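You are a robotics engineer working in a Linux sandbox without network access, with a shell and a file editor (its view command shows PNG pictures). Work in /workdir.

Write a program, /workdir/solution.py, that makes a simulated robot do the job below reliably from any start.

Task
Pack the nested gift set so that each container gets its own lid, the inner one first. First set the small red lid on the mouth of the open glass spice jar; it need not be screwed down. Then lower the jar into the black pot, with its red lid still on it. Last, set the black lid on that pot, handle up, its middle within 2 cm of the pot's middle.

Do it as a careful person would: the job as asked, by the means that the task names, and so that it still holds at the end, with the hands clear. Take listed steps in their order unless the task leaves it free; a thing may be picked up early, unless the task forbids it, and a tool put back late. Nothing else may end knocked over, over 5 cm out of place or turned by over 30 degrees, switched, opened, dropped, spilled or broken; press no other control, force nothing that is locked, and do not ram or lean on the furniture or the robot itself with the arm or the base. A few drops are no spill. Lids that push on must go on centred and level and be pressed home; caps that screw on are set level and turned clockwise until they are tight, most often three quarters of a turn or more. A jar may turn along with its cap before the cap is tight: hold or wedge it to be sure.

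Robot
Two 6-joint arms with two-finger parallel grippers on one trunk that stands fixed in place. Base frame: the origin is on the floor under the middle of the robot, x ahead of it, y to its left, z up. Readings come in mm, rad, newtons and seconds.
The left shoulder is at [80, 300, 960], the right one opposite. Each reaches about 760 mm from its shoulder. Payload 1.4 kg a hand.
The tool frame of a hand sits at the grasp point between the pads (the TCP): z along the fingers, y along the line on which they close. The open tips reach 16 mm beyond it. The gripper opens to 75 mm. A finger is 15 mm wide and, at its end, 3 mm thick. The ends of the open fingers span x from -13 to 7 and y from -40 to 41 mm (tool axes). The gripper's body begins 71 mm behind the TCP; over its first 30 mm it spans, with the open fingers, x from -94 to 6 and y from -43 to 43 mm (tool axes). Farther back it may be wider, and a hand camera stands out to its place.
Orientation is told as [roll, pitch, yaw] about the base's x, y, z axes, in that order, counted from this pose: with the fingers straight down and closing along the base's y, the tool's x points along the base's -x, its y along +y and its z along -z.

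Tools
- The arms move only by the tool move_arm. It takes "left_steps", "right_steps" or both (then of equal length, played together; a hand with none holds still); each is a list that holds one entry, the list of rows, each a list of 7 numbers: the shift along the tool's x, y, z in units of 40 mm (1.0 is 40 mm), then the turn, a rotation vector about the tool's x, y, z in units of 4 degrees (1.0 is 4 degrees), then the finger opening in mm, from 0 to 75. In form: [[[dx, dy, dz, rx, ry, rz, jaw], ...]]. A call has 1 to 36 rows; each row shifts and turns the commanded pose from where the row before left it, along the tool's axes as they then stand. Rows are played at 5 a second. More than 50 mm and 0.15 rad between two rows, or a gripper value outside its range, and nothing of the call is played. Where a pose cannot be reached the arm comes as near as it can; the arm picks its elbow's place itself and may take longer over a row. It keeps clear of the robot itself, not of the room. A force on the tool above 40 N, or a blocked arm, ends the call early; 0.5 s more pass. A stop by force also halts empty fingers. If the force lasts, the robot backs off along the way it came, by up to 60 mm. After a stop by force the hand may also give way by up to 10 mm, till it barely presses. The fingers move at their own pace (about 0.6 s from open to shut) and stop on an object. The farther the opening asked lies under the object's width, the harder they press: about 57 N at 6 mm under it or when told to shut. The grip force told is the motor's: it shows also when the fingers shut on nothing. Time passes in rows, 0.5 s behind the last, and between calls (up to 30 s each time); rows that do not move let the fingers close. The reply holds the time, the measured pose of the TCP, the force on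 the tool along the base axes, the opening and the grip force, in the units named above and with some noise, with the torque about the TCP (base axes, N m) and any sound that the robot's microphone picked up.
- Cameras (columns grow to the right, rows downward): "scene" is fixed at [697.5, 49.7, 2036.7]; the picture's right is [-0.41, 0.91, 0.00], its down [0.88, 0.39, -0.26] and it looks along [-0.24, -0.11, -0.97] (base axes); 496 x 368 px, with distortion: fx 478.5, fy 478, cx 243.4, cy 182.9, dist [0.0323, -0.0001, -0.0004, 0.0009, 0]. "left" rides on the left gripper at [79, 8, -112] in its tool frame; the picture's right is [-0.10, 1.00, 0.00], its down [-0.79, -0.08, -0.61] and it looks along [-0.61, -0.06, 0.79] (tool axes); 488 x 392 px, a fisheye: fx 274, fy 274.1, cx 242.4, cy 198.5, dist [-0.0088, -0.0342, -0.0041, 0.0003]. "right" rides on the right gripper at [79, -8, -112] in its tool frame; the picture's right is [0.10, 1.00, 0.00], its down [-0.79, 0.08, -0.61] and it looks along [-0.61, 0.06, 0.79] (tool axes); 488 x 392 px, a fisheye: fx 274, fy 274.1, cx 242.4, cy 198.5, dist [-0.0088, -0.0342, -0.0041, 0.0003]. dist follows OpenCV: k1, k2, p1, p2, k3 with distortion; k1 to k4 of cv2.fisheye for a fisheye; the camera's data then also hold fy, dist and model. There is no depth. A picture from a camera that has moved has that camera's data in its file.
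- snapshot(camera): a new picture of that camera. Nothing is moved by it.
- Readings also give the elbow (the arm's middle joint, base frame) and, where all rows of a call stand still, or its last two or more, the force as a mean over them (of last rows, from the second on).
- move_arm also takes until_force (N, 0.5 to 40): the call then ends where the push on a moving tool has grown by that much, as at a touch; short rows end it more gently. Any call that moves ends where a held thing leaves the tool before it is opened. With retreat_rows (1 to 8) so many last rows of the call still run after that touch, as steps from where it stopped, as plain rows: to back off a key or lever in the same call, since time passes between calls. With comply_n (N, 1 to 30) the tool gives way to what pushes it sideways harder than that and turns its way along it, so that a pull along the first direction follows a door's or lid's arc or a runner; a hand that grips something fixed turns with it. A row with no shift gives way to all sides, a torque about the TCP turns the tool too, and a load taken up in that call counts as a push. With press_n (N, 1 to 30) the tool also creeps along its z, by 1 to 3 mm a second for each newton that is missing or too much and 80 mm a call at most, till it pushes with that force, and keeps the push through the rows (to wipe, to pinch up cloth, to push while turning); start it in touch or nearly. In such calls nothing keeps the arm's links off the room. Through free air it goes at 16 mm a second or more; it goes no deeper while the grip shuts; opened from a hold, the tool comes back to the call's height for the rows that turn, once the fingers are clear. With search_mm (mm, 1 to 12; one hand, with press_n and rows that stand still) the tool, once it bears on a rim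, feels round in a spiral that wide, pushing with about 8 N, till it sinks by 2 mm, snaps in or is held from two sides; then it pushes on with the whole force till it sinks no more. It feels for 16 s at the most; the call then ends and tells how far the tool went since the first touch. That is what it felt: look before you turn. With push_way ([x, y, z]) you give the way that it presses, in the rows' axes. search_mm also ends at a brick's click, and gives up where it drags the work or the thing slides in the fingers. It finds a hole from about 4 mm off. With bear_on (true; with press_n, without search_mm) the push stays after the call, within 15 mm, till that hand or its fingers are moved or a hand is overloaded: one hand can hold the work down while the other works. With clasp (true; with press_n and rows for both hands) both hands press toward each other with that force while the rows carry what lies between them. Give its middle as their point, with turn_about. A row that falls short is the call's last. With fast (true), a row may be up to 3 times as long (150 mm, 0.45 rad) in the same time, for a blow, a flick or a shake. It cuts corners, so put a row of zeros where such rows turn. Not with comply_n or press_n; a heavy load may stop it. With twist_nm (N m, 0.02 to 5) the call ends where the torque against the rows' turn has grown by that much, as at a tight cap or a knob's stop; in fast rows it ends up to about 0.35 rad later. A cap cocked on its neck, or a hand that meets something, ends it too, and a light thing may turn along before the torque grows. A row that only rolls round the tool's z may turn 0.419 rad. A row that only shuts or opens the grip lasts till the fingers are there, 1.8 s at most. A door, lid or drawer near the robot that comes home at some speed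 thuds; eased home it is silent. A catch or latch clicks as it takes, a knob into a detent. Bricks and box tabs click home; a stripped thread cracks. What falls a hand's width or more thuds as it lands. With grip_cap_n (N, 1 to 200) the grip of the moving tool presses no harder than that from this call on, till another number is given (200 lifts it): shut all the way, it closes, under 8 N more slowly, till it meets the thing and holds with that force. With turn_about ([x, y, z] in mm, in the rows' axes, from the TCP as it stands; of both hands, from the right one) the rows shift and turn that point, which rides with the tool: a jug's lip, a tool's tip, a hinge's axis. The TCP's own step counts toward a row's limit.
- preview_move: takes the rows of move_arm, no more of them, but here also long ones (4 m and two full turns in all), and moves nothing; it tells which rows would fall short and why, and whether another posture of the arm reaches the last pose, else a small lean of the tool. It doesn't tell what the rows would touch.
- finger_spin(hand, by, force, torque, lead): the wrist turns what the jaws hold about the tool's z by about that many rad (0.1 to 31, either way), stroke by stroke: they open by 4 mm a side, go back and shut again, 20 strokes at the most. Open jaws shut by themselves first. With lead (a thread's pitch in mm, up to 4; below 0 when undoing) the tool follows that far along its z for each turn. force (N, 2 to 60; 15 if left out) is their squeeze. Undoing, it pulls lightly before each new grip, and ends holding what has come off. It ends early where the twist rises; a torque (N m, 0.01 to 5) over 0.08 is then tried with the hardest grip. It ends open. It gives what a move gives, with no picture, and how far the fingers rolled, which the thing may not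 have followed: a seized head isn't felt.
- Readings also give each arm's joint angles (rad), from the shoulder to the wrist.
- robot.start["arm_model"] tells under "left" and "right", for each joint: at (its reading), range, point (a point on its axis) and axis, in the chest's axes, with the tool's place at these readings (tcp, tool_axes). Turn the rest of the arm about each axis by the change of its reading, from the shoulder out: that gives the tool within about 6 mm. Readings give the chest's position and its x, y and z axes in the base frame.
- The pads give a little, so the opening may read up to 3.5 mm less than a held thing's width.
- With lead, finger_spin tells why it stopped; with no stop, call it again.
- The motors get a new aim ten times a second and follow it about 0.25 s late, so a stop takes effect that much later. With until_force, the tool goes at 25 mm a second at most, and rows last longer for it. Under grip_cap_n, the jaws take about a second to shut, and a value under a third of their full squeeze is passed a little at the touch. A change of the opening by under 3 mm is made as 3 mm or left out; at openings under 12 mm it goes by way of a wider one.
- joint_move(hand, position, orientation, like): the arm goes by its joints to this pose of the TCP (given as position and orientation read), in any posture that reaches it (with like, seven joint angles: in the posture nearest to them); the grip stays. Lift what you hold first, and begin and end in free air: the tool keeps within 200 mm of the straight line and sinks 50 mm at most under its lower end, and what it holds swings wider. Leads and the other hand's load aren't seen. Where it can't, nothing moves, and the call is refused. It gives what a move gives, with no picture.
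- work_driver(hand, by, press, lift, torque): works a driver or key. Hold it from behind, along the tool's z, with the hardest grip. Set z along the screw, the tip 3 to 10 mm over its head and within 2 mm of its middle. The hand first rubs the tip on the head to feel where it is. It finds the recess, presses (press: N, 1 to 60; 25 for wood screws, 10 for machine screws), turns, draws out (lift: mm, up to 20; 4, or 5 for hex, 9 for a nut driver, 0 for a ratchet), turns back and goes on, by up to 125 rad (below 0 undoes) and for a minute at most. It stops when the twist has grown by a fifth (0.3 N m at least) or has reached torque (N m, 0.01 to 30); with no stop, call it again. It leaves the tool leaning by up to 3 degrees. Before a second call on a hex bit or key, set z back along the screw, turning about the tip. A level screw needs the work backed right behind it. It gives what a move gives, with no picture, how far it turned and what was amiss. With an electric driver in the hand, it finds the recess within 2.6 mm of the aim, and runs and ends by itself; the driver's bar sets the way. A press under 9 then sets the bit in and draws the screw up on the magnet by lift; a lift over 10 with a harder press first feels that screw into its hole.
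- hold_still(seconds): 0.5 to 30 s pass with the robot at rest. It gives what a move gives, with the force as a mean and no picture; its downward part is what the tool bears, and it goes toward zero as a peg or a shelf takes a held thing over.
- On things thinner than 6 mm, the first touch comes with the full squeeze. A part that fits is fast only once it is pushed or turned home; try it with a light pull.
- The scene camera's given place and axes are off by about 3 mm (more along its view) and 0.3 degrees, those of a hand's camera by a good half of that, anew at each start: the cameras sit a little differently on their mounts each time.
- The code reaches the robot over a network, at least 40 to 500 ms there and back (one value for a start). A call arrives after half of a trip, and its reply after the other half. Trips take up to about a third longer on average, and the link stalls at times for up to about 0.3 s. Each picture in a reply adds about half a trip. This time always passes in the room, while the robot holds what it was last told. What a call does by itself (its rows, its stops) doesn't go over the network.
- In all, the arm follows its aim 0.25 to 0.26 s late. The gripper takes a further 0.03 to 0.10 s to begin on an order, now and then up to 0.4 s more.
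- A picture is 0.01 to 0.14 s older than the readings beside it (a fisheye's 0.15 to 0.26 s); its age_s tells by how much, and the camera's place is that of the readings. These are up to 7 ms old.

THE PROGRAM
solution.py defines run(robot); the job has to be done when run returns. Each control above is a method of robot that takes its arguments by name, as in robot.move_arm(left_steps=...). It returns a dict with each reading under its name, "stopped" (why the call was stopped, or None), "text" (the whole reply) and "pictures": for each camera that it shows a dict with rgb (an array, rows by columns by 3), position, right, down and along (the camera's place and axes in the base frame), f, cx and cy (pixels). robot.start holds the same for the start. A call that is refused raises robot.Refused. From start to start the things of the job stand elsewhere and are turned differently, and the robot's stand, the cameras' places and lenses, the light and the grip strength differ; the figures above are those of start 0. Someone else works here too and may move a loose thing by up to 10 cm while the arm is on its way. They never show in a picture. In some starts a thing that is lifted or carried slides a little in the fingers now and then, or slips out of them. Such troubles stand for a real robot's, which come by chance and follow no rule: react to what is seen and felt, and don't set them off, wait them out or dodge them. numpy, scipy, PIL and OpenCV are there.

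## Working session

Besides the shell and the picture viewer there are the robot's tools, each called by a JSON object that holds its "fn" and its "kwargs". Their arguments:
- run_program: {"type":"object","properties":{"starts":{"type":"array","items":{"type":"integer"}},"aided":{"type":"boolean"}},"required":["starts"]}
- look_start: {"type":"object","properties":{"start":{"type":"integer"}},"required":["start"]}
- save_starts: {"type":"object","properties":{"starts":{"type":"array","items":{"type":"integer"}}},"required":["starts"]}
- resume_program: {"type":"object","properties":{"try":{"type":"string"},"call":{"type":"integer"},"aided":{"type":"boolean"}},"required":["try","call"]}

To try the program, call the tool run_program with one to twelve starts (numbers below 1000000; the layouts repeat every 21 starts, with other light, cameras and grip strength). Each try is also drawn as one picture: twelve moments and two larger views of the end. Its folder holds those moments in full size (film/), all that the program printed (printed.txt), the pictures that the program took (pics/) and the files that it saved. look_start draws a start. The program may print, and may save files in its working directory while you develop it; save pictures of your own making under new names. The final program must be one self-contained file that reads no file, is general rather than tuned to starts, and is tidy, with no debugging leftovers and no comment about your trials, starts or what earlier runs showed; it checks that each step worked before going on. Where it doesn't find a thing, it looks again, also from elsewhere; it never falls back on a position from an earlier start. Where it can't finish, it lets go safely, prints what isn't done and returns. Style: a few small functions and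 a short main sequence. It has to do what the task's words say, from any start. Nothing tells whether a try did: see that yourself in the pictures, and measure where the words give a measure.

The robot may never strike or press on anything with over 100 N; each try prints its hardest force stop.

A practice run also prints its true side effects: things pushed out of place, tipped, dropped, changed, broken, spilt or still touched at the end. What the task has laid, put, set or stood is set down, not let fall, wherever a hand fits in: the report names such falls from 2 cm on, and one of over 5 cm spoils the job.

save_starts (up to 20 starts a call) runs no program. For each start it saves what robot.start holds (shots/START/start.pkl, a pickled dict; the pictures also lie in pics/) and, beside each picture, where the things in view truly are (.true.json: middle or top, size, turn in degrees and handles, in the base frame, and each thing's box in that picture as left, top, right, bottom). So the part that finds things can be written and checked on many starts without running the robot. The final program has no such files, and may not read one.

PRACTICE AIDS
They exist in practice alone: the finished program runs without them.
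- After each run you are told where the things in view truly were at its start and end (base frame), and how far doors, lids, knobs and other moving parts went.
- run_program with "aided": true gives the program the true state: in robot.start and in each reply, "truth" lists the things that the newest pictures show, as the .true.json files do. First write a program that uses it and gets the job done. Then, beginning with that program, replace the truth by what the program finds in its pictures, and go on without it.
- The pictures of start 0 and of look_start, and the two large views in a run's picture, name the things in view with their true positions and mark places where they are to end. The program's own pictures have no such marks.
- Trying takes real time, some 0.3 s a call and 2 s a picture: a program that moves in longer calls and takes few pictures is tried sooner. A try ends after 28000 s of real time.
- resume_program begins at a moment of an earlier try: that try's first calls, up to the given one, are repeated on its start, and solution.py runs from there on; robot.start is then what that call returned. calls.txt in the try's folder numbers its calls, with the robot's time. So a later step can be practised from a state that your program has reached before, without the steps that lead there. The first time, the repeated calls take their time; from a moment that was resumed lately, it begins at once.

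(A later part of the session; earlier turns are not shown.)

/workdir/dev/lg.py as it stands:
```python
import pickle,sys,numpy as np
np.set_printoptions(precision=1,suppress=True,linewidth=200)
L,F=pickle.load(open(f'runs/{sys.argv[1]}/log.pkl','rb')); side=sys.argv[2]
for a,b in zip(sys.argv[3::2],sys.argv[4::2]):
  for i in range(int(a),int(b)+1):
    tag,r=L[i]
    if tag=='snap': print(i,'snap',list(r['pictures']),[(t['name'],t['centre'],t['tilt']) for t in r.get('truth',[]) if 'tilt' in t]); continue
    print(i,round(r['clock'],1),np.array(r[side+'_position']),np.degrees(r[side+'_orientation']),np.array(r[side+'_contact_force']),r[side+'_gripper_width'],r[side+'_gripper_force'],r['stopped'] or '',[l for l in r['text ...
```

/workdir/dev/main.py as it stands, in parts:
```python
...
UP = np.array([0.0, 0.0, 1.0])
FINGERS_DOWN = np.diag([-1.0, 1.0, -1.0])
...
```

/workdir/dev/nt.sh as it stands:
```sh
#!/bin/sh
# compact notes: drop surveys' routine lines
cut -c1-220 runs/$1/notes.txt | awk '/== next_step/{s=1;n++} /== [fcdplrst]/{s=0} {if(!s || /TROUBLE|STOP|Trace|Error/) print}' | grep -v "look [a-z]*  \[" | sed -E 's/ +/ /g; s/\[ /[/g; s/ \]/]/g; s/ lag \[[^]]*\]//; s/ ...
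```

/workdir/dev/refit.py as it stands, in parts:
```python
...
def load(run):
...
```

{"fn": "run_program", "kwargs": {"starts": [75,111,116,117,119,122,125,126,108,115,110,120], "aided": true}}

```text
start 75: the program ran to its end; ended at 891 s after 697 calls; force stops 0; side effects: none; picture: runs/022_start75/film.png
truly, at the start (base frame, mm): lid middle [560.0, -270.0, 923.0], turned -90.0 degrees; paprika jar middle [667.0, -164.0, 964.0], turned 34.0 degrees; black pot middle [473.0, -84.0, 983.0], turned -69.0 degrees; black pot lid middle [645.0, 254.0, 949.0], turned 67.0 degrees
truly, at the end (base frame, mm): lid middle [523.0, -117.0, 1017.0], turned -79.0 degrees; paprika jar middle [523.0, -117.0, 970.0], turned 28.0 degrees; black pot middle [504.0, -124.0, 983.0], turned -67.0 degrees; black pot lid middle [674.0, 249.0, 949.0], turned -176.0 degrees
Trouble: the black lid isn't where it was.
Trouble: the left arm stopped short: stopped in row 1 (left hand): the held thing left the tool; the commanded pose is now the measured one.
Trouble: the left arm stopped short: stopped in row 1 (left hand): the held thing left the tool; the commanded pose is now the measured one.
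Trouble: the fingers missed the black lid.
Trouble: the fingers missed the black lid.
Trouble: the fingers missed the black lid.
Trouble: the fingers missed the black lid.
Trouble: the fingers missed the black lid.
Trouble: the black lid isn't where it was.
Trouble: the fingers missed the black lid.
Trouble: the fingers missed the black lid.
Not done: the black lid on the pot

start 111: the program ran to its end; ended at 476 s after 428 calls; force stops 0; side effects: none; picture: runs/022_start111/film.png
truly, at the start (base frame, mm): lid middle [510.0, -270.0, 923.0], turned -90.0 degrees; paprika jar middle [571.0, -159.0, 964.0], turned -29.0 degrees; black pot middle [574.0, -6.0, 983.0], turned -88.0 degrees; black pot lid middle [434.0, 237.0, 949.0], turned 92.0 degrees
truly, at the end (base frame, mm): black pot middle [555.0, -15.0, 983.0], turned -89.0 degrees; black pot lid middle [553.0, -14.0, 1081.0], turned 148.0 degrees
Trouble: the black lid isn't where it was.

start 116: the program ran to its end; ended at 413 s after 363 calls; force stops 0; side effects: none; picture: runs/022_start116/film.png
truly, at the start (base frame, mm): lid middle [560.0, -320.0, 923.0], turned -90.0 degrees; paprika jar middle [692.0, -388.0, 964.0], turned -105.0 degrees; black pot middle [472.0, -41.0, 983.0], turned 98.0 degrees; black pot lid middle [690.0, 274.0, 949.0], turned -66.0 degrees
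truly, at the end (base frame, mm): black pot middle [472.0, -41.0, 983.0], turned 98.0 degrees; black pot lid middle [470.0, -40.0, 1081.0], turned -40.0 degrees

start 117: the program ran to its end; ended at 446 s after 359 calls; force stops 0; side effects: none; picture: runs/022_start117/film.png
truly, at the start (base frame, mm): lid middle [560.0, -270.0, 923.0], turned -90.0 degrees; paprika jar middle [667.0, -164.0, 964.0], turned 34.0 degrees; black pot middle [473.0, -84.0, 983.0], turned -69.0 degrees; black pot lid middle [645.0, 254.0, 949.0], turned 67.0 degrees
truly, at the end (base frame, mm): black pot middle [473.0, -84.0, 983.0], turned -69.0 degrees; black pot lid middle [472.0, -85.0, 1081.0], turned -43.0 degrees

start 119: the program ran to its end; ended at 362 s after 363 calls; force stops 0; side effects: none; picture: runs/022_start119/film.png
truly, at the start (base frame, mm): lid middle [560.0, -270.0, 923.0], turned -90.0 degrees; paprika jar middle [737.0, -302.0, 964.0], turned -53.0 degrees; black pot middle [515.0, -59.0, 983.0], turned 99.0 degrees; black pot lid middle [652.0, 264.0, 949.0], turned 131.0 degrees
truly, at the end (base frame, mm): black pot middle [515.0, -59.0, 983.0], turned 99.0 degrees; black pot lid middle [516.0, -60.0, 1081.0], turned 141.0 degrees

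start 122: the program ran to its end; ended at 617 s after 510 calls; force stops 0; side effects: none; picture: runs/022_start122/film.png
truly, at the start (base frame, mm): lid middle [510.0, -170.0, 923.0], turned -90.0 degrees; paprika jar middle [625.0, -234.0, 964.0], turned 125.0 degrees; black pot middle [548.0, 20.0, 983.0], turned 124.0 degrees; black pot lid middle [485.0, 299.0, 949.0], turned -69.0 degrees
truly, at the end (base frame, mm): black pot middle [548.0, 20.0, 983.0], turned 124.0 degrees; black pot lid middle [549.0, 18.0, 1081.0], turned -30.0 degrees
Trouble: the fingers missed the black lid.

start 125: the program ran to its end; ended at 410 s after 418 calls; force stops 0; side effects: none; picture: runs/022_start125/film.png
truly, at the start (base frame, mm): lid middle [560.0, -220.0, 923.0], turned -90.0 degrees; paprika jar middle [698.0, -144.0, 964.0], turned 128.0 degrees; black pot middle [469.0, -3.0, 983.0], turned 143.0 degrees; black pot lid middle [530.0, 395.0, 949.0], turned -106.0 degrees
truly, at the end (base frame, mm): black pot middle [469.0, -3.0, 983.0], turned 143.0 degrees; black pot lid middle [467.0, -2.0, 1081.0], turned 143.0 degrees
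Trouble: the fingers don't get round the jar.
Trouble: the black lid isn't where it was.

start 126: the program ran to its end; ended at 775 s after 577 calls; force stops 0; side effects: none; picture: runs/022_start126/film.png
truly, at the start (base frame, mm): lid middle [510.0, -270.0, 923.0], turned -90.0 degrees; paprika jar middle [660.0, -295.0, 964.0], turned 3.0 degrees; black pot middle [596.0, 0.0, 983.0], turned 175.0 degrees; black pot lid middle [570.0, 275.0, 949.0], turned -20.0 degrees
truly, at the end (base frame, mm): black pot middle [570.0, -13.0, 983.0], turned 176.0 degrees; black pot lid middle [571.0, -14.0, 1081.0], turned -31.0 degrees
Trouble: the fingers don't get round the jar.
Trouble: the left arm stopped short: stopped in row 6 (left hand): the held thing left the tool; the commanded pose is now the measured one.
Trouble: the left arm stopped short: stopped in row 18 (left hand): the held thing left the tool; the commanded pose is now the measured one.

start 108: the program ran to its end; ended at 383 s after 384 calls; force stops 0; side effects: none; picture: runs/022_start108/film.png
truly, at the start (base frame, mm): lid middle [510.0, -270.0, 923.0], turned -90.0 degrees; paprika jar middle [669.0, -261.0, 964.0], turned -142.0 degrees; black pot middle [493.0, -15.0, 983.0], turned -2.0 degrees; black pot lid middle [547.0, 324.0, 949.0], turned -62.0 degrees
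truly, at the end (base frame, mm): black pot middle [493.0, -15.0, 983.0], turned -2.0 degrees; black pot lid middle [493.0, -16.0, 1081.0], turned -36.0 degrees

start 115: the program ran to its end; ended at 662 s after 594 calls; force stops 0; side effects: none; picture: runs/022_start115/film.png
truly, at the start (base frame, mm): lid middle [510.0, -270.0, 923.0], turned -90.0 degrees; paprika jar middle [684.0, -229.0, 964.0], turned 156.0 degrees; black pot middle [582.0, -22.0, 983.0], turned 141.0 degrees; black pot lid middle [539.0, 309.0, 949.0], turned -94.0 degrees
truly, at the end (base frame, mm): black pot middle [582.0, -22.0, 983.0], turned 141.0 degrees; black pot lid middle [580.0, -22.0, 1081.0], turned 148.0 degrees
Trouble: the fingers don't get round the jar.
Trouble: the fingers don't get round the jar.
Trouble: the fingers don't get round the jar.
Trouble: the jar doesn't get down onto the counter.
Trouble: the left arm stopped short: stopped in row 1 (left hand): the held thing left the tool; the commanded pose is now the measured one.

start 110: the program ran to its end; ended at 395 s after 377 calls; force stops 0; side effects: none; picture: runs/022_start110/film.png
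truly, at the start (base frame, mm): lid middle [560.0, -220.0, 923.0], turned -90.0 degrees; paprika jar middle [699.0, -269.0, 964.0], turned -116.0 degrees; black pot middle [498.0, -27.0, 983.0], turned -108.0 degrees; black pot lid middle [668.0, 270.0, 949.0], turned -16.0 degrees
truly, at the end (base frame, mm): black pot middle [498.0, -27.0, 983.0], turned -108.0 degrees; black pot lid middle [496.0, -30.0, 1085.0], turned -36.0 degrees

start 120: the program ran to its end; ended at 364 s after 386 calls; force stops 0; side effects: none; picture: runs/022_start120/film.png
truly, at the start (base frame, mm): lid middle [510.0, -270.0, 923.0], turned -90.0 degrees; paprika jar middle [679.0, -112.0, 964.0], turned 159.0 degrees; black pot middle [448.0, -10.0, 983.0], turned 34.0 degrees; black pot lid middle [460.0, 324.0, 949.0], turned -142.0 degrees
truly, at the end (base frame, mm): black pot middle [448.0, -10.0, 983.0], turned 34.0 degrees; black pot lid middle [449.0, -13.0, 1085.0], turned 141.0 degrees
```

```bash
cd /workdir && sh dev/nt.sh 022_start75 | grep -v "fit red lid\|hold \[\(8\|9\|10\)\." | cut -c1-170 | head -150
```

```text
[9] == fetch_jar
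[9] aim jar [52.6 32.5] bearing 12.45 (35,) 34.00
[13] fit jar 1 [667.1 -164.6 914.] q 0.81 | err [0.1 -0.6 0.]
[17] settle [52.6 32.5] miss [0.2 0.6 1.1] tilt 56.71 
[18] fit jar 1 [670. -162. 914.] q 0.55 | err [3. 2. 0.]
[53] sink [52.6 32.5] miss [-0.3 -0. 0.3] tilt 52.62 0.33
[54] grip right 0.00 -> 42.30
[55] fit jar 1 [666.6 -160. 914.] q 0.36 | err [1.6 1. 0.]
[59] settle [52.9 32.5] miss [-0.1 0.1 2.9] tilt 52.92 
[60] fit jar 1 [667.3 -159.9 931.2] lean [-0.6 0.5] q 0.50 | err [1.7 0.6 -1.8]
[60] hold [39.5 2.7 36.1] -> [40.5 2. 37.6] 52.92 -> 52.73 w 42.30
[65] settle [52.7 -12.] miss [0. -0.7 -0.1] tilt 52.73 
[88] sink [52.7 -12.] miss [3.7 -0.9 6.2] tilt 52.73 6.24
[89] grip right 66.30 -> 66.10
[96] == cap_jar
[96] aim red lid [33. 8.2] bearing 3.18 (33,) -97.00
[102] settle [33. 8.2] miss [-1.1 -0.8 1.6] tilt 33.00 
[118] sink [33. 8.2] miss [0.8 0.1 0.3] tilt 33.00 0.34
[119] grip right 0.00 -> 37.70
[121] RELAXED right 38.60 0.30
[121] settle [33.5 8.2] miss [0.1 -0.4 -0.3] tilt 33.46 
[123] settle [33.6 8.2] miss [-0.3 -0.5 -2.8] tilt 36.67 
[125] settle [33.6 -11.8] miss [0.4 -0. -1.3] tilt 33.58 
[126] fit jar 1 [540. -399.7 914.] q 0.88 | err [0. -1.7 -0.]
[130] settle [33.6 -11.8] miss [0.5 -0. 1.9] tilt 33.62 
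[139] sink [33.6 -11.8] miss [-0.2 0.4 0.1] tilt 33.62 0.13
[140] fit jar 1 [540.4 -399.3 913.9] q 0.74 | err [0.4 -1.3 -0.1]
[153] sink [34.2 -11.8] miss [0.6 -0.8 20.5] tilt 34.06 20.51
[155] settle [34.2 -11.8] miss [-0.8 -0.1 1.] tilt 34.19 
[162] sink [34.2 -11.8] miss [-0.3 0.7 -0.1] tilt 34.19 -0.13
[163] fit jar 1 [540.7 -399. 913.9] q 0.73 | err [0.7 -1. -0.1]
[181] sink [34. -11.8] miss [-0.6 -0.1 10.] tilt 34.04 9.96
[182] grip right 61.70 -> 61.80
[189] == pack_jar
[189] aim jar [33. -11.7] bearing -11.70 (33,) -9.00
[193] fit jar 1 [542.8 -399.7 913.9] q 0.89 | err [0.8 -0.7 -0.1]
[195] settle [33. -11.7] miss [0.4 1.2 1.2] tilt 33.00 
[196] fit jar 1 [542.9 -399.2 913.9] q 0.68 | err [0.9 -0.2 -0.1]
[222] sink [33. -11.7] miss [0.5 0.3 1.] tilt 33.00 1.00
[223] grip right 0.00 -> 42.30
[224] fit jar 1 [543.8 -399.3 913.9] q 0.85 | err [0.8 -1.3 -0.1]
[227] settle [32.9 -11.7] miss [-1. -0.1 2.4] tilt 32.94 
[228] fit jar 1 [544.4 -399.7 931.2] lean [-0.3 0.6] q 0.89 | err [2.2 -1.1 -1.8]
[228] hold [37.5 2.2 67.4] -> [37.2 1.9 69.1] 32.94 -> 32.74 w 42.30
[231] settle [32.7 -11.7] miss [-0.3 0.8 1.7] tilt 48.40 
[232] settle [32.7 21.5] miss [0.9 -0.8 2.3] tilt 42.14 
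[235] fit jar 1 [493. -131.5 1081.6] lean [-8.8 -3.2] q 0.82 | err [0.3 -1.4 -1.1] tilt 9
[235] hold [37.2 1.9 69.1] -> [37.1 2.2 68.7] 32.74 -> 32.62 w 42.30
[235] fit pot 2 [504.8 -125.6 914.2] q 0.90 | err [0.8 -1.7 0.2]
[268] sink [32.6 21.5] miss [-0.8 -0.3 1.6] tilt 32.63 1.64
[286] sink [32.6 21.5] miss [0.6 -0.1 8.5] tilt 32.62 8.50
[287] grip right 56.00 -> 56.00
[294] == cover_pot
[294] aim black lid [64.6 -39.5] bearing -4.51 (64.6484375, np.int64(138)) 67.00
[300] fit black lid 3 [643.3 253.9 914.3] q 0.99 | err [-1.7 -0.1 0.3]
[303] settle [64.6 -39.5] miss [-0.9 0.2 0.7] tilt 64.65 
[306] fit black lid 3 [643.1 254.1 914.6] q 0.93 | err [-1.9 0.2 0.6]
[324] sink [64.6 -39.5] miss [-0.2 -0.2 -0.4] tilt 64.65 -0.41
[325] grip left 0.00 -> 11.60
[328] look left MISS [0. 0. 0.] [0. 0. 0.]
[328] fit black lid 3 [661.4 234. 914.6] q 0.89 | err [-1.6 -0. 0.6]
[328] TROUBLE black lid isn't where it was
[328] == let_go left
[329] grip left 35.60 -> 35.70
[336] == cover_pot
[336] aim black lid [64.2 38.7] bearing -6.30 (64.21875, np.int64(45)) 129.00
[342] fit black lid 3 [661.6 233.6 914.3] q 1.00 | err [-1.4 -0.4 0.3]
[346] settle [64.2 38.7] miss [1.3 -0.6 2.5] tilt 64.22 
[349] fit black lid 3 [661.5 233.3 914.4] q 0.77 | err [-1.5 -0.7 0.4]
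[357] sink [64.2 38.7] miss [-0.8 1.5 0.6] tilt 64.22 0.63
[358] STOP stopped in row 1 (left hand): held thing left the tool; the commanded pose is now the measured one clock: 444.7 | left_position: [663.8, 231.3, 995.2] | left_o
[358] TROUBLE left arm stopped short: stopped in row 1 (left hand): the held thing left the tool; the commanded pose is now the measured one
[358] == let_go left
[359] grip left 24.00 -> 24.10
[366] == cover_pot
[366] aim black lid [63.8 39.] bearing -5.98 (63.7890625, np.int64(39)) 132.00
[372] fit black lid 3 [654.4 237.7 914.3] q 1.00 | err [-1.6 -0.3 0.3]
[375] settle [63.8 39.] miss [-1.6 -1.1 2.] tilt 63.79 
[378] fit black lid 3 [654.4 237.6 914.5] q 0.82 | err [-1.6 -0.4 0.5]
[391] sink [63.8 39.] miss [0.1 0.6 0.6] tilt 63.79 0.62
[392] STOP stopped in row 1 (left hand): held thing left the tool; the commanded pose is now the measured one clock: 490.9 | left_position: [660.0, 234.3, 995.6] | left_o
[392] TROUBLE left arm stopped short: stopped in row 1 (left hand): the held thing left the tool; the commanded pose is now the measured one
[392] == let_go left
[393] grip left 24.00 -> 24.10
[400] == cover_pot
[400] aim black lid [63.8 39.1] bearing -5.88 (63.7890625, np.int64(42)) 135.00
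[406] fit black lid 3 [646.5 239.6 914.2] q 1.00 | err [-1.5 -0.4 0.2]
[409] settle [63.8 39.1] miss [-0.8 -0.3 1.] tilt 63.79 
[412] fit black lid 3 [646.5 239.3 914.4] q 0.82 | err [-1.5 -0.7 0.4]
[428] sink [63.8 39.1] miss [-0.3 -0.4 -0.5] tilt 63.79 -0.46
[429] grip left 0.00 -> 68.40
[429] TROUBLE fingers missed the black lid
[429] == let_go left
[430] grip left 75.00 -> 75.10
[437] == cover_pot
[437] aim black lid [63.8 39.1] bearing -5.87 (63.7890625, np.int64(39)) 135.00
[443] fit black lid 3 [646.5 239.6 914.2] q 1.00 | err [-1.5 -0.4 0.2]
[446] settle [63.8 39.1] miss [-0.7 -1. 0.2] tilt 63.79 
[449] fit black lid 3 [646.5 239.5 914.3] q 0.82 | err [-1.5 -0.5 0.3]
[461] sink [63.8 39.1] miss [-0. 0.8 0.7] tilt 63.79 0.68
[462] grip left 0.00 -> 68.70
[462] TROUBLE fingers missed the black lid
[462] == let_go left
[463] grip left 75.00 -> 75.10
[470] == cover_pot
[470] aim black lid [63.8 39.1] bearing -5.88 (63.7890625, np.int64(39)) 135.00
[476] fit black lid 3 [646.4 239.5 914.2] q 1.00 | err [-1.6 -0.5 0.2]
[479] settle [63.8 39.1] miss [-1.5 -0.6 1.] tilt 63.79 
[482] fit black lid 3 [646.5 239.2 914.3] q 0.82 | err [-1.5 -0.8 0.3]
[499] sink [63.8 39.1] miss [-0.4 -0.4 -1.8] tilt 63.79 -1.81
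[500] grip left 0.00 -> 68.70
[500] TROUBLE fingers missed the black lid
[500] == let_go left
[501] grip left 75.00 -> 75.10
[508] == cover_pot
[508] aim black lid [63.8 39.1] bearing -5.88 (63.7890625, np.int64(48)) 135.00
[514] fit black lid 3 [646.3 239.6 914.2] q 1.00 | err [-1.7 -0.4 0.2]
[517] settle [63.8 39.1] miss [0.3 -0.4 1.6] tilt 63.79 
[520] fit black lid 3 [646.4 239.3 914.3] q 0.80 | err [-1.6 -0.7 0.3]
[537] sink [63.8 39.1] miss [-0.4 0.1 -2.9] tilt 63.79 -2.86
[538] grip left 0.00 -> 69.30
[538] TROUBLE fingers missed the black lid
[538] == let_go left
[539] grip left 75.00 -> 75.10
[546] == cover_pot
[546] aim black lid [63.8 34.1] bearing -5.86 (63.7890625, np.int64(36)) 135.00
[552] fit black lid 3 [646. 239.9 914.2] q 1.00 | err [-1. -0.1 0.2]
[555] settle [63.8 34.1] miss [-0.7 -0.7 1.] tilt 63.79 
[558] fit black lid 3 [645.7 239.8 914.4] q 0.83 | err [-1.3 -0.2 0.4]
[576] sink [63.8 34.1] miss [-0.4 -1.3 -0.7] tilt 63.79 -0.70
[577] grip left 0.00 -> 0.00
[577] TROUBLE fingers missed the black lid
[577] == let_go left
[578] grip left 24.00 -> 24.10
[585] == cover_pot
[585] aim black lid [63.8 39.4] bearing -5.59 (63.7890625, np.int64(45)) 167.00
[591] fit black lid 3 [661.3 241.2 914.3] q 1.00 | err [-1.7 0.2 0.3]
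[598] settle [63.8 39.4] miss [0.6 -0.1 -3.] tilt 63.79 
[601] fit black lid 3 [661.1 240.8 914.5] q 0.80 | err [-1.9 -0.2 0.5]
[613] sink [63.8 39.4] miss [-1. 0.5 -1.1] tilt 63.79 -1.09
[614] grip left 0.00 -> 11.60
[617] fit black lid 3 [671.3 247.2 914.4] q 0.84 | err [-1.7 -0.8 0.4]
[617] TROUBLE black lid isn't where it was
[617] == let_go left
[618] grip left 35.60 -> 35.40
[625] == cover_pot
[625] aim black lid [63.8 -44.9] bearing -4.91 (63.7890625, np.int64(135)) -140.00
[631] fit black lid 3 [671.4 247.8 914.2] q 1.00 | err [-1.5 -0.2 0.2]
[633] settle [63.8 -44.9] miss [-2.3 1.9 -0.2] tilt 63.79 
[636] fit black lid 3 [671. 247.6 914.4] q 0.89 | err [-2. -0.4 0.4]
```

View /workdir/runs/022_start75/film.png

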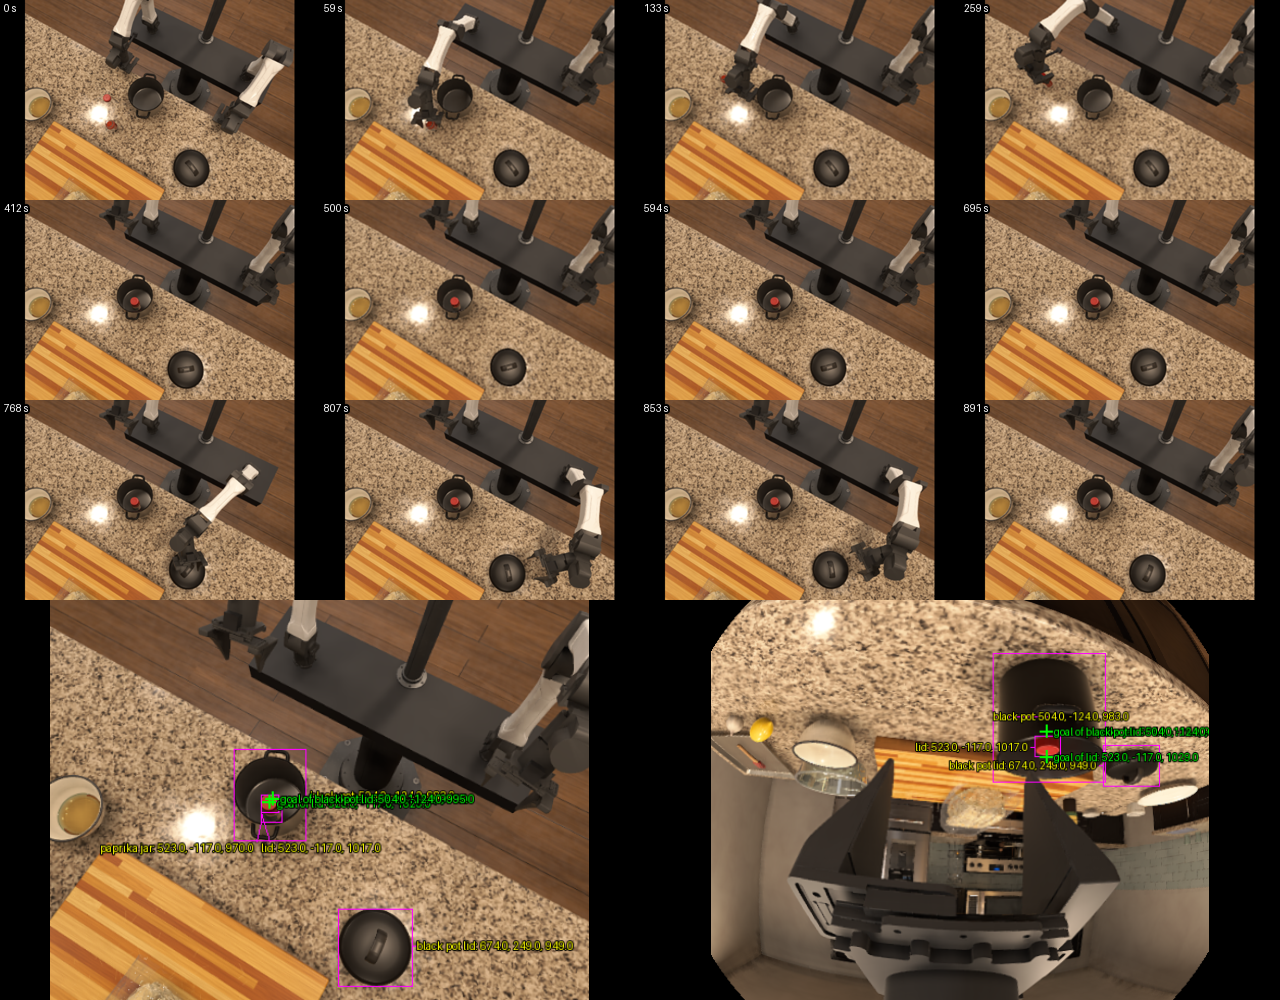

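```bash
cd /workdir && python - <<'E'
import pickle,numpy as np
for run in ['022_start75']:
    L,F=pickle.load(open(f'runs/{run}/log.pkl','rb')); last=None
    for i,(t,r) in enumerate(L):
        for th in r.get('truth',[]):
            if th['name']=='black pot' and th['centre']!=last:
                last=th['centre']; print(run,i,r['clock'],last,th['yaw'])
E
sh dev/nt.sh 022_start75 | sed -n 16,28p | cut -c1-170; python dev/lg.py 022_start75 right 119 123 | cut -c1-200; grep -H RELAXED runs/022*/notes.txt
```

```text
022_start75 0 0.0 [473.0, -84.0, 983.0] -69.0
022_start75 12 21.3 [504.0, -124.0, 983.0] -67.0
[96] aim red lid [33. 8.2] bearing 3.18 (33,) -97.00
[100] fit red lid 1 [550.4 -272.6 913.4] q 1.00 | err [0.4 -0.6 -0.6]
[102] settle [33. 8.2] miss [-1.1 -0.8 1.6] tilt 33.00 
[103] fit red lid 1 [550.5 -272.6 913.5] q 1.00 | err [0.5 -0.6 -0.5]
[118] sink [33. 8.2] miss [0.8 0.1 0.3] tilt 33.00 0.34
[119] grip right 0.00 -> 37.70
[120] fit red lid 1 [550.4 -269.8 913.7] q 1.00 | err [0.4 -0.8 -0.3]
[121] RELAXED right 38.60 0.30
[121] settle [33.5 8.2] miss [0.1 -0.4 -0.3] tilt 33.46 
[122] fit red lid 1 [549.6 -270.2 929.1] lean [0.5 0.3] q 1.00 | err [-0.4 -1.2 0.1]
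[122] hold [9.5 2.7 17.7] -> [10.2 2.6 16.7] 33.46 -> 33.58 w 38.60
[123] settle [33.6 8.2] miss [-0.3 -0.5 -2.8] tilt 36.67 
[125] settle [33.6 -11.8] miss [0.4 -0. -1.3] tilt 33.58 
119 150.1 [ 553.8 -268.8  929. ] [ -0.2 -32.4   8.9] [0.8 0.1 2.9] 37.7 49.3  
120 snap ['right'] [('lid', [550.0, -269.0, 923.0], 0), ('paprika jar', [540.0, -398.0, 964.0], 0), ('black pot', [504.0, -124.0, 983.0], 0), ('black pot lid', [645.0, 254.0, 949.0], 0), ('white ename
121 152.5 [ 554.  -269.3  944.7] [ -0.2 -32.    8.9] [ 2.   0.9 -0.2] 38.6 0.3  
122 snap ['right'] [('lid', [550.0, -269.0, 938.0], 0), ('paprika jar', [540.0, -398.0, 964.0], 0), ('black pot', [504.0, -124.0, 983.0], 0), ('black pot lid', [645.0, 254.0, 949.0], 0), ('white ename
123 157.3 [ 554.6 -269.9 1080.1] [ -0.4 -34.9   9. ] [8.5 0.1 4.1] 37.7 49.3  
runs/022_start75/notes.txt:[121] RELAXED right 38.60 0.30
```

```bash
cd /workdir && for s in 111 122 125 126 115; do echo "#### $s"; sh dev/nt.sh 022_start$s | cut -c1-150 | grep -B5 -A1 "TROUBLE" | grep -v "^--" | grep -v STOP; done; grep -h "aim the black" runs/022*/notes.txt | cut -c1-150 | awk '{print $NF, $(NF-1)}' | tr '\n' ';'
```

```text
#### 111
[335] == cover_pot
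[335] aim black lid [60.8 -54.] bearing -8.99 (60.78125, np.int64(93)) 92.00
[341] fit black lid 3 [437.2 241.1 913.8] q 0.84 | err [3.2 4.1 -0.2]
[344] settle [60.8 -54.] miss [0.1 -0.2 1.3] tilt 60.78 
[347] fit black lid 3 [468.6 222. 913.8] q 0.19 | err [69.6 36. -0.2]
[347] TROUBLE black lid isn't where it was
[353] == cover_pot
#### 122
[396] fit black lid 3 [486.3 297.6 913.7] q 0.96 | err [1.3 -1.4 -0.3]
[400] settle [56.9 -45.4] miss [0. -0.3 1.] tilt 56.91 
[403] fit black lid 3 [478. 304.6 913.8] q 0.31 | err [35. 66.6 -0.2]
[415] sink [56.9 -45.4] miss [1.5 -1.3 -0.2] tilt 56.91 -0.19
[416] grip left 0.00 -> 0.00
[416] TROUBLE fingers missed the black lid
[416] == let_go left
#### 125
[9] aim jar [58.2 13.6] bearing 13.63 (35,) 128.00
[13] fit jar 1 [697.2 -145.3 914.] q 0.89 | err [-0.8 -1.3 -0.]
[17] settle [58.2 13.6] miss [1.3 0.6 -1.6] tilt 59.69 
[18] fit jar 1 [696.4 -146.5 914.] q 0.65 | err [-1.6 -2.5 -0.]
[27] sink [58.2 13.6] miss [1. 0.7 60.8] tilt 58.20 60.84
[27] TROUBLE fingers don't get round the jar
[33] == fetch_jar
[315] == cover_pot
[315] aim black lid [46.2 56.3] bearing 11.29 (46.171875, np.int64(75)) -106.00
[321] fit black lid 3 [528.1 393.4 913.9] q 0.84 | err [-1.9 -1.6 -0.1]
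[324] settle [46.2 56.3] miss [0.3 -0.3 1.] tilt 46.17 
[327] fit black lid 3 [520. 394.6 914.] q 0.18 | err [-77. -8.4 -0.]
[327] TROUBLE black lid isn't where it was
[333] == cover_pot
#### 126
[9] aim jar [45.3 0.5] bearing 0.54 (35,) 3.00
[13] fit jar 1 [655.9 -294.1 914.] q 0.92 | err [-4.1 0.9 -0.]
[17] settle [45.3 0.5] miss [-0.2 -0.2 -1.5] tilt 48.11 
[18] fit jar 1 [658.3 -294. 914.] q 0.80 | err [-1.7 1. -0.]
[27] sink [45.3 0.5] miss [-2.2 0.1 63.9] tilt 46.01 63.90
[27] TROUBLE fingers don't get round the jar
[33] == fetch_jar
[422] fit black lid 3 [567.5 275.8 914.4] q 0.87 | err [-2.5 1.8 0.4]
[427] settle [62.4 -17.6] miss [-1.2 -0.4 -2.3] tilt 62.38 
[430] fit black lid 3 [565.1 279.3 919.9] lean [-1.1 -5.1] q 0.82 | err [-3.6 1.2 -6.2] tilt 2
[430] hold [53.3 -0.4 31.5] -> [59.2 4.6 33.8] 62.38 -> 61.19 w 11.70
[431] TROUBLE left arm stopped short: stopped in row 6 (left hand): the held thing left the tool; the commanded pose is now the measured one
[431] == let_go left
[474] fit black lid 3 [568.6 283.8 914.3] q 0.87 | err [-2.4 1.8 0.3]
[479] settle [63.4 -11.9] miss [-1.2 -0.1 -1.9] tilt 63.41 
[482] fit black lid 3 [567.1 286.9 920.7] lean [-1.5 -4.8] q 0.81 | err [-3.8 0.9 -5.4] tilt 2
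[482] hold [55.1 0.3 29.6] -> [60.2 4. 32.2] 63.41 -> 61.32 w 11.50
[483] TROUBLE left arm stopped short: stopped in row 18 (left hand): the held thing left the tool; the commanded pose is now the measured one
[483] == let_go left
#### 115
[13] fit jar 1 [681. -228.5 914.] q 0.86 | err [-3. 0.5 -0.]
[15] settle [50. 6.5] miss [-1.5 -1.1 1.4] tilt 52.54 
[16] look right MISS [0. 0. 0.] [0. 0. 0.]
[16] fit jar 1 [685.7 -227.9 914.] q 0.45 | err [1.7 1.1 -0.]
[29] sink [50. 6.5] miss [-3.8 -0.2 59.6] tilt 50.04 59.55
[29] TROUBLE fingers don't get round the jar
[35] == fetch_jar
[35] aim jar [50. 6.5] bearing 6.54 (35,) 156.00
[39] fit jar 1 [681.1 -228.2 914.] q 0.77 | err [-2.9 0.7 -0.]
[44] settle [50. 6.5] miss [-0.4 -0.3 -1.] tilt 52.54 
[45] fit jar 1 [681.3 -228.9 914.] q 0.65 | err [-2.7 0.1 -0.]
[55] sink [50. 6.5] miss [-0.5 1.4 64.5] tilt 50.04 64.49
[55] TROUBLE fingers don't get round the jar
[61] == fetch_jar
[61] aim jar [50. 6.5] bearing 6.54 (35,) 156.00
[65] fit jar 1 [681.2 -228.5 914.] q 0.80 | err [-2.8 0.5 -0.]
[71] settle [50. 6.5] miss [0.2 0.1 -0.8] tilt 52.54 
[72] fit jar 1 [680.5 -229.3 914.] q 0.60 | err [-3.5 -0.3 -0.]
[82] sink [50. 6.5] miss [0.6 1.1 70.2] tilt 50.66 70.21
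[82] TROUBLE fingers don't get round the jar
[88] == fetch_jar
[137] settle [49.8 6.6] miss [-0.3 -1. 1.5] tilt 49.77 
[138] fit jar 1 [680.7 -229.4 931.9] lean [1.4 -1.2] q 0.46 | err [-1.1 -1.4 -0.1]
[138] hold [38.8 -1.8 37.1] -> [39.3 -1.8 36.] 49.77 -> 50.68 w 42.20
[140] settle [50.7 -9.] miss [2.7 0.7 -0.1] tilt 50.68 
[148] sink [50.7 -9.] miss [0.6 -0.1 23.8] tilt 50.68 23.79
[148] TROUBLE jar doesn't get down onto the counter
[148] == let_go right
[493] sink [65.5 46.4] miss [-0. 0.2 -0.7] tilt 65.51 -0.74
[494] grip left 0.00 -> 11.80
[497] look left MISS [0. 0. 0.] [0. 0. 0.]
[497] fit black lid 3 [537.4 315.6 914.4] q 0.84 | err [-3.5 2.6 0.4]
[500] TROUBLE left arm stopped short: stopped in row 1 (left hand): the held thing left the tool; the commanded pose is now the measured one
[500] == let_go left
-62.00 np.int64(117));-16.00 np.int64(165));92.00 np.int64(93));91.00 np.int64(93));-94.00 np.int64(84));-134.00 np.int64(45));-66.00 np.int64(114));67.00 np.int64(63));131.00 np.int64(135));-142.00 np.int64(36));-69.00 np.int64(111));-71.00 np.int64(108));-106.00 np.int64(75));-106.00 np.int64(72));-20.00 np.int64(162));-13.00 np.int64(168));3.00 np.int64(3));67.00 np.int64(138));129.00 np.int64(45));132.00 np.int64(39));135.00 np.int64(42));135.00 np.int64(39));135.00 np.int64(39));135.00 np.int64(48));135.00 np.int64(36));167.00 np.int64(45));-140.00 np.int64(135));-143.00 np.int64(141));
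```

```bash
cd /workdir && python dev/lg.py 022_start115 right 66 82 139 150 | grep -v snap | cut -c1-120; python dev/lg.py 022_start126 right 14 27 | grep -v snap | cut -c1-120; python dev/lg.py 022_start126 left 419 433 | cut -c1-260; python dev/lg.py 022_start126 left 483 492 | cut -c1-300
```

```text
66 87.7 [ 642.1 -233.1 1076.9] [  4.9 -54.3   0.5] [12.   0.5  5.7] 75.1 0.1  
67 89.2 [ 678.7 -229.  1057.1] [  5.3 -56.1   0.1] [-9.  -1.1 -5.2] 75.1 0.0  
68 90.1 [ 681.5 -227.2 1073.3] [  5.6 -57.8   0. ] [7.8 0.7 3.9] 75.1 0.2  
69 91.2 [ 681.2 -226.9 1061.4] [  5.4 -56.5   0.2] [13.5  1.7  4. ] 75.1 0.0  
70 92.1 [ 679.7 -226.5 1072.7] [  5.6 -57.5   0.1] [-0.5 -0.9 -1.5] 75.1 0.0  
71 93.1 [ 680.8 -226.4 1067. ] [  5.5 -57.    0.2] [ 7.4 -0.3  2.7] 75.1 0.0  
73 94.7 [ 682.9 -227.  1064.4] [  5.6 -57.3   0.1] [-5.1 -0.4 -3.1] 75.1 0.1  
74 95.7 [ 682.  -225.7 1058.2] [  5.5 -56.7   0.3] [11.   0.7  4.2] 75.1 0.0  
75 96.7 [ 681.2 -226.1 1057.3] [  5.5 -56.8   0.2] [-3.3 -0.8 -1.5] 75.1 0.1  
76 97.7 [ 681.7 -226.  1055.5] [  5.6 -56.8   0.2] [8.2 0.7 3.2] 75.1 0.0  
77 98.7 [ 681.9 -226.6 1053.4] [  5.6 -56.8   0.2] [10.   2.3  2.7] 75.1 0.1  
78 99.6 [ 681.3 -226.6 1059.1] [  5.6 -57.3   0.1] [-9.3 -0.1 -3.7] 75.1 0.0  
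79 100.5 [ 681.5 -226.9 1059.8] [  5.7 -57.3   0.2] [4.6 0.2 2.1] 75.1 0.1  
80 101.5 [ 681.7 -227.  1062.3] [  5.4 -57.1   0.3] [-12.9  -1.9  -5. ] 75.1 0.0  
81 102.4 [ 680.1 -226.6 1059.7] [  5.3 -56.3   0.4] [-12.7  -1.5  -5.2] 75.1 0.0  
82 103.4 [ 681.6 -226.3 1060.5] [  5.3 -56.6   0.4] [-2.5 -0.7 -0.4] 75.1 0.2  
139 169.5 [ 550.1 -377.4 1001.7] [  5.1 -55.8 -15. ] [1.8 0.8 0. ] 42.9 50.9  
140 170.4 [ 547.9 -378.7 1001.9] [  5.2 -55.9 -15.2] [ 9.  -0.2  1.5] 42.9 51.2  
141 171.4 [ 546.8 -379.2 1001.9] [  5.3 -56.  -15.3] [5.5 0.1 0.7] 42.9 50.9  
142 172.3 [ 546.1 -379.3 1001.6] [  5.5 -56.4 -15.5] [ 2.5 -0.9 -0.1] 42.9 50.5  
143 173.3 [ 546.6 -379.5 1001.6] [  5.5 -56.7 -15.5] [5.7 0.1 2.8] 42.9 50.4  
144 174.2 [ 546.  -379.6 1001.8] [  5.6 -57.1 -15.5] [ 5.9 -0.8  2.2] 42.9 51.3  
145 175.1 [ 545.7 -379.5 1001.4] [  5.6 -57.3 -15.5] [ 0.8  0.7 -0.1] 42.9 50.2  
146 176.1 [ 545.6 -379.6 1001.2] [  5.4 -57.3 -15.3] [-1.5  0.6 -0.8] 42.9 51.1  
147 177.0 [ 545.6 -379.7 1001.1] [  5.4 -57.3 -15.3] [1.2 0.4 0.6] 42.9 51.1  
148 177.9 [ 545.4 -379.5 1001.1] [  5.4 -57.3 -15.3] [0.5 0.2 1.2] 42.9 50.2  
150 179.5 [ 545.1 -380.4 1001.2] [  4.9 -57.3 -14.8] [2.  1.3 1.9] 42.9 51.0  
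14 25.2 [ 615.3 -297.7 1063.1] [ -8.  -45.1   9.6] [6.2 1.  4.2] 75.0 0.1  
15 26.9 [ 652.9 -296.6 1055.7] [ -8.9 -48.9  10.3] [-9.9 -0.4 -4. ] 75.0 0.0  
16 28.1 [ 653.3 -296.2 1054.7] [ -8.9 -49.   10.4] [3.1 0.4 4.1] 75.0 0.0  
17 29.2 [ 653.8 -295.  1049.9] [ -8.8 -48.5  10.3] [-1.5 -0.8 -0.2] 75.0 0.1  
19 31.2 [ 653.9 -294.  1037.3] [ -8.6 -47.6  10. ] [5.9 0.1 2.2] 75.0 0.0  
20 32.4 [ 653.7 -294.  1036.9] [ -8.6 -47.6  10. ] [-3.3 -1.4 -2.5] 75.0 0.1  
21 33.5 [ 654.7 -294.1 1034.3] [ -8.6 -47.6  10. ] [11.8  0.3  5. ] 75.0 0.0  
22 34.7 [ 653.  -294.  1030.4] [ -8.5 -47.4   9.9] [11.7 -0.6  3.9] 75.0 0.0  
23 36.0 [ 652.7 -294.1 1030.7] [ -8.5 -47.4   9.9] [-10.   -0.1  -4.4] 75.0 0.1  
24 37.1 [ 653.4 -293.8 1032.4] [ -8.6 -47.7  10. ] [ 3.9 -0.1  2.2] 75.0 0.1  
25 38.2 [ 653.4 -292.8 1035.2] [ -8.6 -47.7  10.3] [-4.  -1.1 -1.4] 75.0 0.1  
26 39.4 [ 653.2 -293.  1036.7] [ -8.6 -47.7  10.3] [3.  0.7 2.4] 75.0 0.1  
27 40.5 [ 653.4 -293.9 1035.8] [ -8.6 -47.6  10.2] [-0.3 -0.8  1. ] 75.0 0.1  
419 562.1 [571.2 275.3 972.7] [ -0.8 -61.5 -17.2] [ 0.  -0.1  1.6] 11.7 57.1  
420 snap ['scene'] [('lid', [588.0, -5.0, 1017.0], 0), ('paprika jar', [588.0, -5.0, 970.0], 0), ('black pot', [570.0, -13.0, 983.0], 0), ('black pot lid', [570.0, 274.0, 949.0], 0), ('serving platter', [750.0, 605.0, 928.0], 0)]
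421 snap ['left'] [('lid', [588.0, -5.0, 1017.0], 0), ('paprika jar', [588.0, -5.0, 970.0], 0), ('black pot', [570.0, -13.0, 983.0], 0), ('black pot lid', [570.0, 274.0, 949.0], 0), ('serving platter', [750.0, 605.0, 928.0], 0)]
422 snap ['right'] [('lid', [588.0, -5.0, 1017.0], 0), ('paprika jar', [588.0, -5.0, 970.0], 0), ('black pot', [570.0, -13.0, 983.0], 0), ('black pot lid', [570.0, 274.0, 949.0], 0), ('serving platter', [750.0, 605.0, 928.0], 0)]
423 567.2 [571.7 275.1 974.2] [ -0.6 -61.8 -17.5] [-3.  -0.4 -3.9] 11.7 56.5  
424 568.7 [569.2 275.1 977.4] [ -1.9 -59.8 -16.3] [-3.  -0.2 -7.2] 11.7 56.9  
425 569.9 [569.5 275.2 981.5] [ -2.1 -59.4 -16.1] [-2.4 -0.6 -7.7] 11.7 57.3  
426 571.0 [570.7 274.9 983.7] [ -2.1 -59.7 -15.8] [ 1.3  0.2 -8.3] 11.7 57.2  
427 572.2 [570.7 274.6 986.4] [ -1.8 -60.  -16.2] [-4.1 -0.3 -7.9] 11.7 56.8  
428 snap ['scene'] [('lid', [588.0, -5.0, 1017.0], 0), ('paprika jar', [588.0, -5.0, 970.0], 0), ('black pot', [570.0, -13.0, 983.0], 0), ('black pot lid', [568.0, 275.0, 961.0], 2), ('serving platter', [750.0, 605.0, 928.0], 0)]
429 snap ['left'] [('lid', [588.0, -5.0, 1017.0], 0), ('paprika jar', [588.0, -5.0, 970.0], 0), ('black pot', [570.0, -13.0, 983.0], 0), ('black pot lid', [568.0, 275.0, 961.0], 2), ('serving platter', [750.0, 605.0, 928.0], 0)]
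430 snap ['right'] [('lid', [588.0, -5.0, 1017.0], 0), ('paprika jar', [588.0, -5.0, 970.0], 0), ('black pot', [570.0, -13.0, 983.0], 0), ('black pot lid', [568.0, 275.0, 961.0], 2), ('serving platter', [750.0, 605.0, 928.0], 0)]
431 577.1 [ 583.8  277.2 1086.1] [  4.7 -68.7 -17.8] [ 0.4 -0.2  0. ] 0.0 43.7 stopped in row 6 (left hand): the held thing left the tool; the commanded pose is now the measured one 
432 578.4 [ 583.4  276.7 1086.1] [  0.8 -68.8 -13.9] [-2.5 -0.5 -1.3] 0.0 43.8  
433 579.7 [ 582.9  276.5 1085.9] [  0.7 -68.7 -13.9] [-2.2 -0.7 -1.6] 24.0 0.0  
483 647.2 [ 574.3  282.2 1201.5] [  0.7 -69.3  -2.9] [-1.4  0.7 -0.3] 0.0 43.7 stopped in row 18 (left hand): the held thing left the tool; the commanded pose is now the measured one ['heard: thud']
484 648.3 [ 574.3  282.3 1201.5] [  0.7 -69.3  -2.9] [-1.  -1.5 -0.8] 0.0 43.7  
485 649.6 [ 574.3  282.6 1201.4] [  0.7 -69.3  -2.9] [1.5 0.2 2.4] 24.0 0.1  
486 651.8 [ 536.1  284.  1216.7] [  0.7 -69.6  -2.9] [4.8 0.2 3.7] 24.0 0.0  
487 653.7 [ 536.4  284.2 1216.6] [  0.7 -69.6  -2.9] [-0.3 -0.5 -0.5] 74.6 0.1  
488 656.5 [ 307.7  297.2 1170.8] [  0.1 -38.   -8. ] [ 1.3 -1.6  1.1] 74.6 0.0  
489 657.5 [ 307.2  297.1 1170.5] [  0.1 -37.8  -8. ] [ 1.2 -0.9  2.5] 74.6 0.0  
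490 snap ['scene'] [('lid', [588.0, -5.0, 1017.0], 0), ('paprika jar', [588.0, -5.0, 970.0], 0), ('black pot', [570.0, -13.0, 983.0], 0), ('black pot lid', [568.0, 286.0, 949.0], 0)]
491 snap ['left'] [('lid', [588.0, -5.0, 1017.0], 0), ('paprika jar', [588.0, -5.0, 970.0], 0), ('black pot', [570.0, -13.0, 983.0], 0), ('black pot lid', [568.0, 286.0, 949.0], 0)]
492 snap ['right'] [('lid', [588.0, -5.0, 1017.0], 0), ('paprika jar', [588.0, -5.0, 970.0], 0), ('black pot', [570.0, -13.0, 983.0], 0), ('black pot lid', [568.0, 286.0, 949.0], 0)]
```

```bash
cd /workdir && sh dev/nt.sh 022_start115 | grep -A4 "^\[148\] TROUBLE" | cut -c1-160;  python dev/lg.py 022_start115 right 138 139 149 149 | cut -c1-200; python dev/lg.py 022_start115 left 492 502 | cut -c1-120; sed -n 430,436p runs/022_start126/calls.txt; cat > dev/x2.py <<'E'

def run(robot):
    r = robot.start
    R = Rot.from_euler("xyz", r["left_orientation"]).as_matrix() @ FINGERS_DOWN
    up = (UP @ R) * 5 / 40
    for i in range(34):
        r = robot.move_arm(left_steps=[[[*up.tolist(), 0, 0, 0, 0]]])
        print(i, r["clock"], r["left_position"], r["left_gripper_width"], r["left_gripper_force"], r["stopped"])
        if r["stopped"]: break
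E
cat dev/main.py dev/x2.py > solution.py
```

```text
[148] TROUBLE jar doesn't get down onto the counter
[148] == let_go right
[149] fit jar 1 [548.5 -371.2 916.4] lean [-2.3 -3.5] q 0.74 | err [-3.6 -0.3 1.3] tilt 5
[149] hold [39.3 -1.8 36.] -> [50. 2.1 43.4] 50.68 -> 50.54 w 42.90
[158] sink [50.5 -9.] miss [0.2 -0.3 9.4] tilt 50.54 9.37
138 snap ['right'] [('lid', [510.0, -270.0, 923.0], 0), ('paprika jar', [683.0, -229.0, 982.0], 0), ('black pot', [582.0, -22.0, 983.0], 0), ('black pot lid', [539.0, 309.0, 949.0], 0), ('white enamel
139 169.5 [ 550.1 -377.4 1001.7] [  5.1 -55.8 -15. ] [1.8 0.8 0. ] 42.9 50.9  
149 snap ['right'] [('lid', [510.0, -270.0, 923.0], 0), ('paprika jar', [550.0, -374.0, 965.0], 5), ('black pot', [582.0, -22.0, 983.0], 0), ('black pot lid', [539.0, 309.0, 949.0], 0), ('white enamel
492 541.6 [539.3 308.8 981.7] [ -8.7 -66.1  56.9] [ 0.  -0.9  2.9] 75.1 0.0  
493 542.5 [539.7 309.  979.7] [ -8.9 -66.1  57.2] [ 0.4 -0.3  1.8] 75.1 0.1  
494 544.4 [540.8 310.9 982.2] [-10.1 -66.8  58.7] [-0.1  0.7  1.9] 11.8 50.9  
495 snap ['scene'] [('lid', [601.0, -15.0, 1017.0], 0), ('paprika jar', [601.0, -15.0, 970.0], 0), ('black pot', [582.0,
496 snap ['left'] [('lid', [601.0, -15.0, 1017.0], 0), ('paprika jar', [601.0, -15.0, 970.0], 0), ('black pot', [582.0, 
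497 snap ['right'] [('lid', [601.0, -15.0, 1017.0], 0), ('paprika jar', [601.0, -15.0, 970.0], 0), ('black pot', [582.0,
498 548.0 [541.3 310.3 983.1] [-10.6 -67.   59.2] [ 0.  -0.2 -2.5] 11.8 50.6  
499 549.3 [538.4 311.7 988. ] [ -5.7 -66.2  54.6] [-3.5  1.  -6.7] 11.8 50.3  
500 550.4 [ 550.8  310.1 1015.4] [-16.6 -68.2  65.1] [ 2.2 -0.8 -1.9] 0.0 39.2 stopped in row 1 (left hand): the held th
501 551.7 [ 549.5  310.4 1016.2] [-11.9 -68.8  60.9] [-3.2  2.3 -0.9] 0.0 39.9  
502 552.8 [ 549.5  310.5 1016.2] [-12.  -68.8  60.9] [-3.1  1.3 -0.6] 24.1 0.1  
430 573.9 s snapshot
431 577.1 s move_arm
432 578.4 s move_arm
433 579.7 s move_arm
434 581.9 s move_arm
435 583.2 s move_arm
436 585.9 s move_arm
```

{"fn": "resume_program", "kwargs": {"try": "022_start126", "call": 430, "aided": true}}

```text
start 126: the program ran to its end; ended at 581 s after 6 calls; force stops 0; side effects: none; picture: runs/023_start126/film.png
truly, at the start (base frame, mm): lid middle [510.0, -270.0, 923.0], turned -90.0 degrees; paprika jar middle [660.0, -295.0, 964.0], turned 3.0 degrees; black pot middle [596.0, 0.0, 983.0], turned 175.0 degrees; black pot lid middle [570.0, 275.0, 949.0], turned -20.0 degrees
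truly, at the end (base frame, mm): lid middle [588.0, -5.0, 1017.0], turned -64.0 degrees; paprika jar middle [588.0, -5.0, 970.0], turned 33.0 degrees; black pot middle [570.0, -13.0, 983.0], turned 176.0 degrees; black pot lid middle [568.0, 275.0, 949.0], turned -18.0 degrees; serving platter middle [750.0, 605.0, 928.0], turned 0.0 degrees
0 575.2 [571.6, 276.3, 990.5] 11.7 56.7 None
1 576.3 [571.3, 275.5, 997.4] 11.7 56.9 None
2 577.5 [570.6, 275.4, 1001.1] 11.7 56.9 None
3 578.6 [570.0, 275.1, 1006.6] 11.7 57.2 None
4 579.7 [569.8, 275.4, 1011.2] 11.7 56.5 None
5 581.0 [579.9, 275.6, 1060.2] 0.0 42.7 stopped in row 1 (left hand): the held thing left the tool; the commanded pose is now the measured one
```

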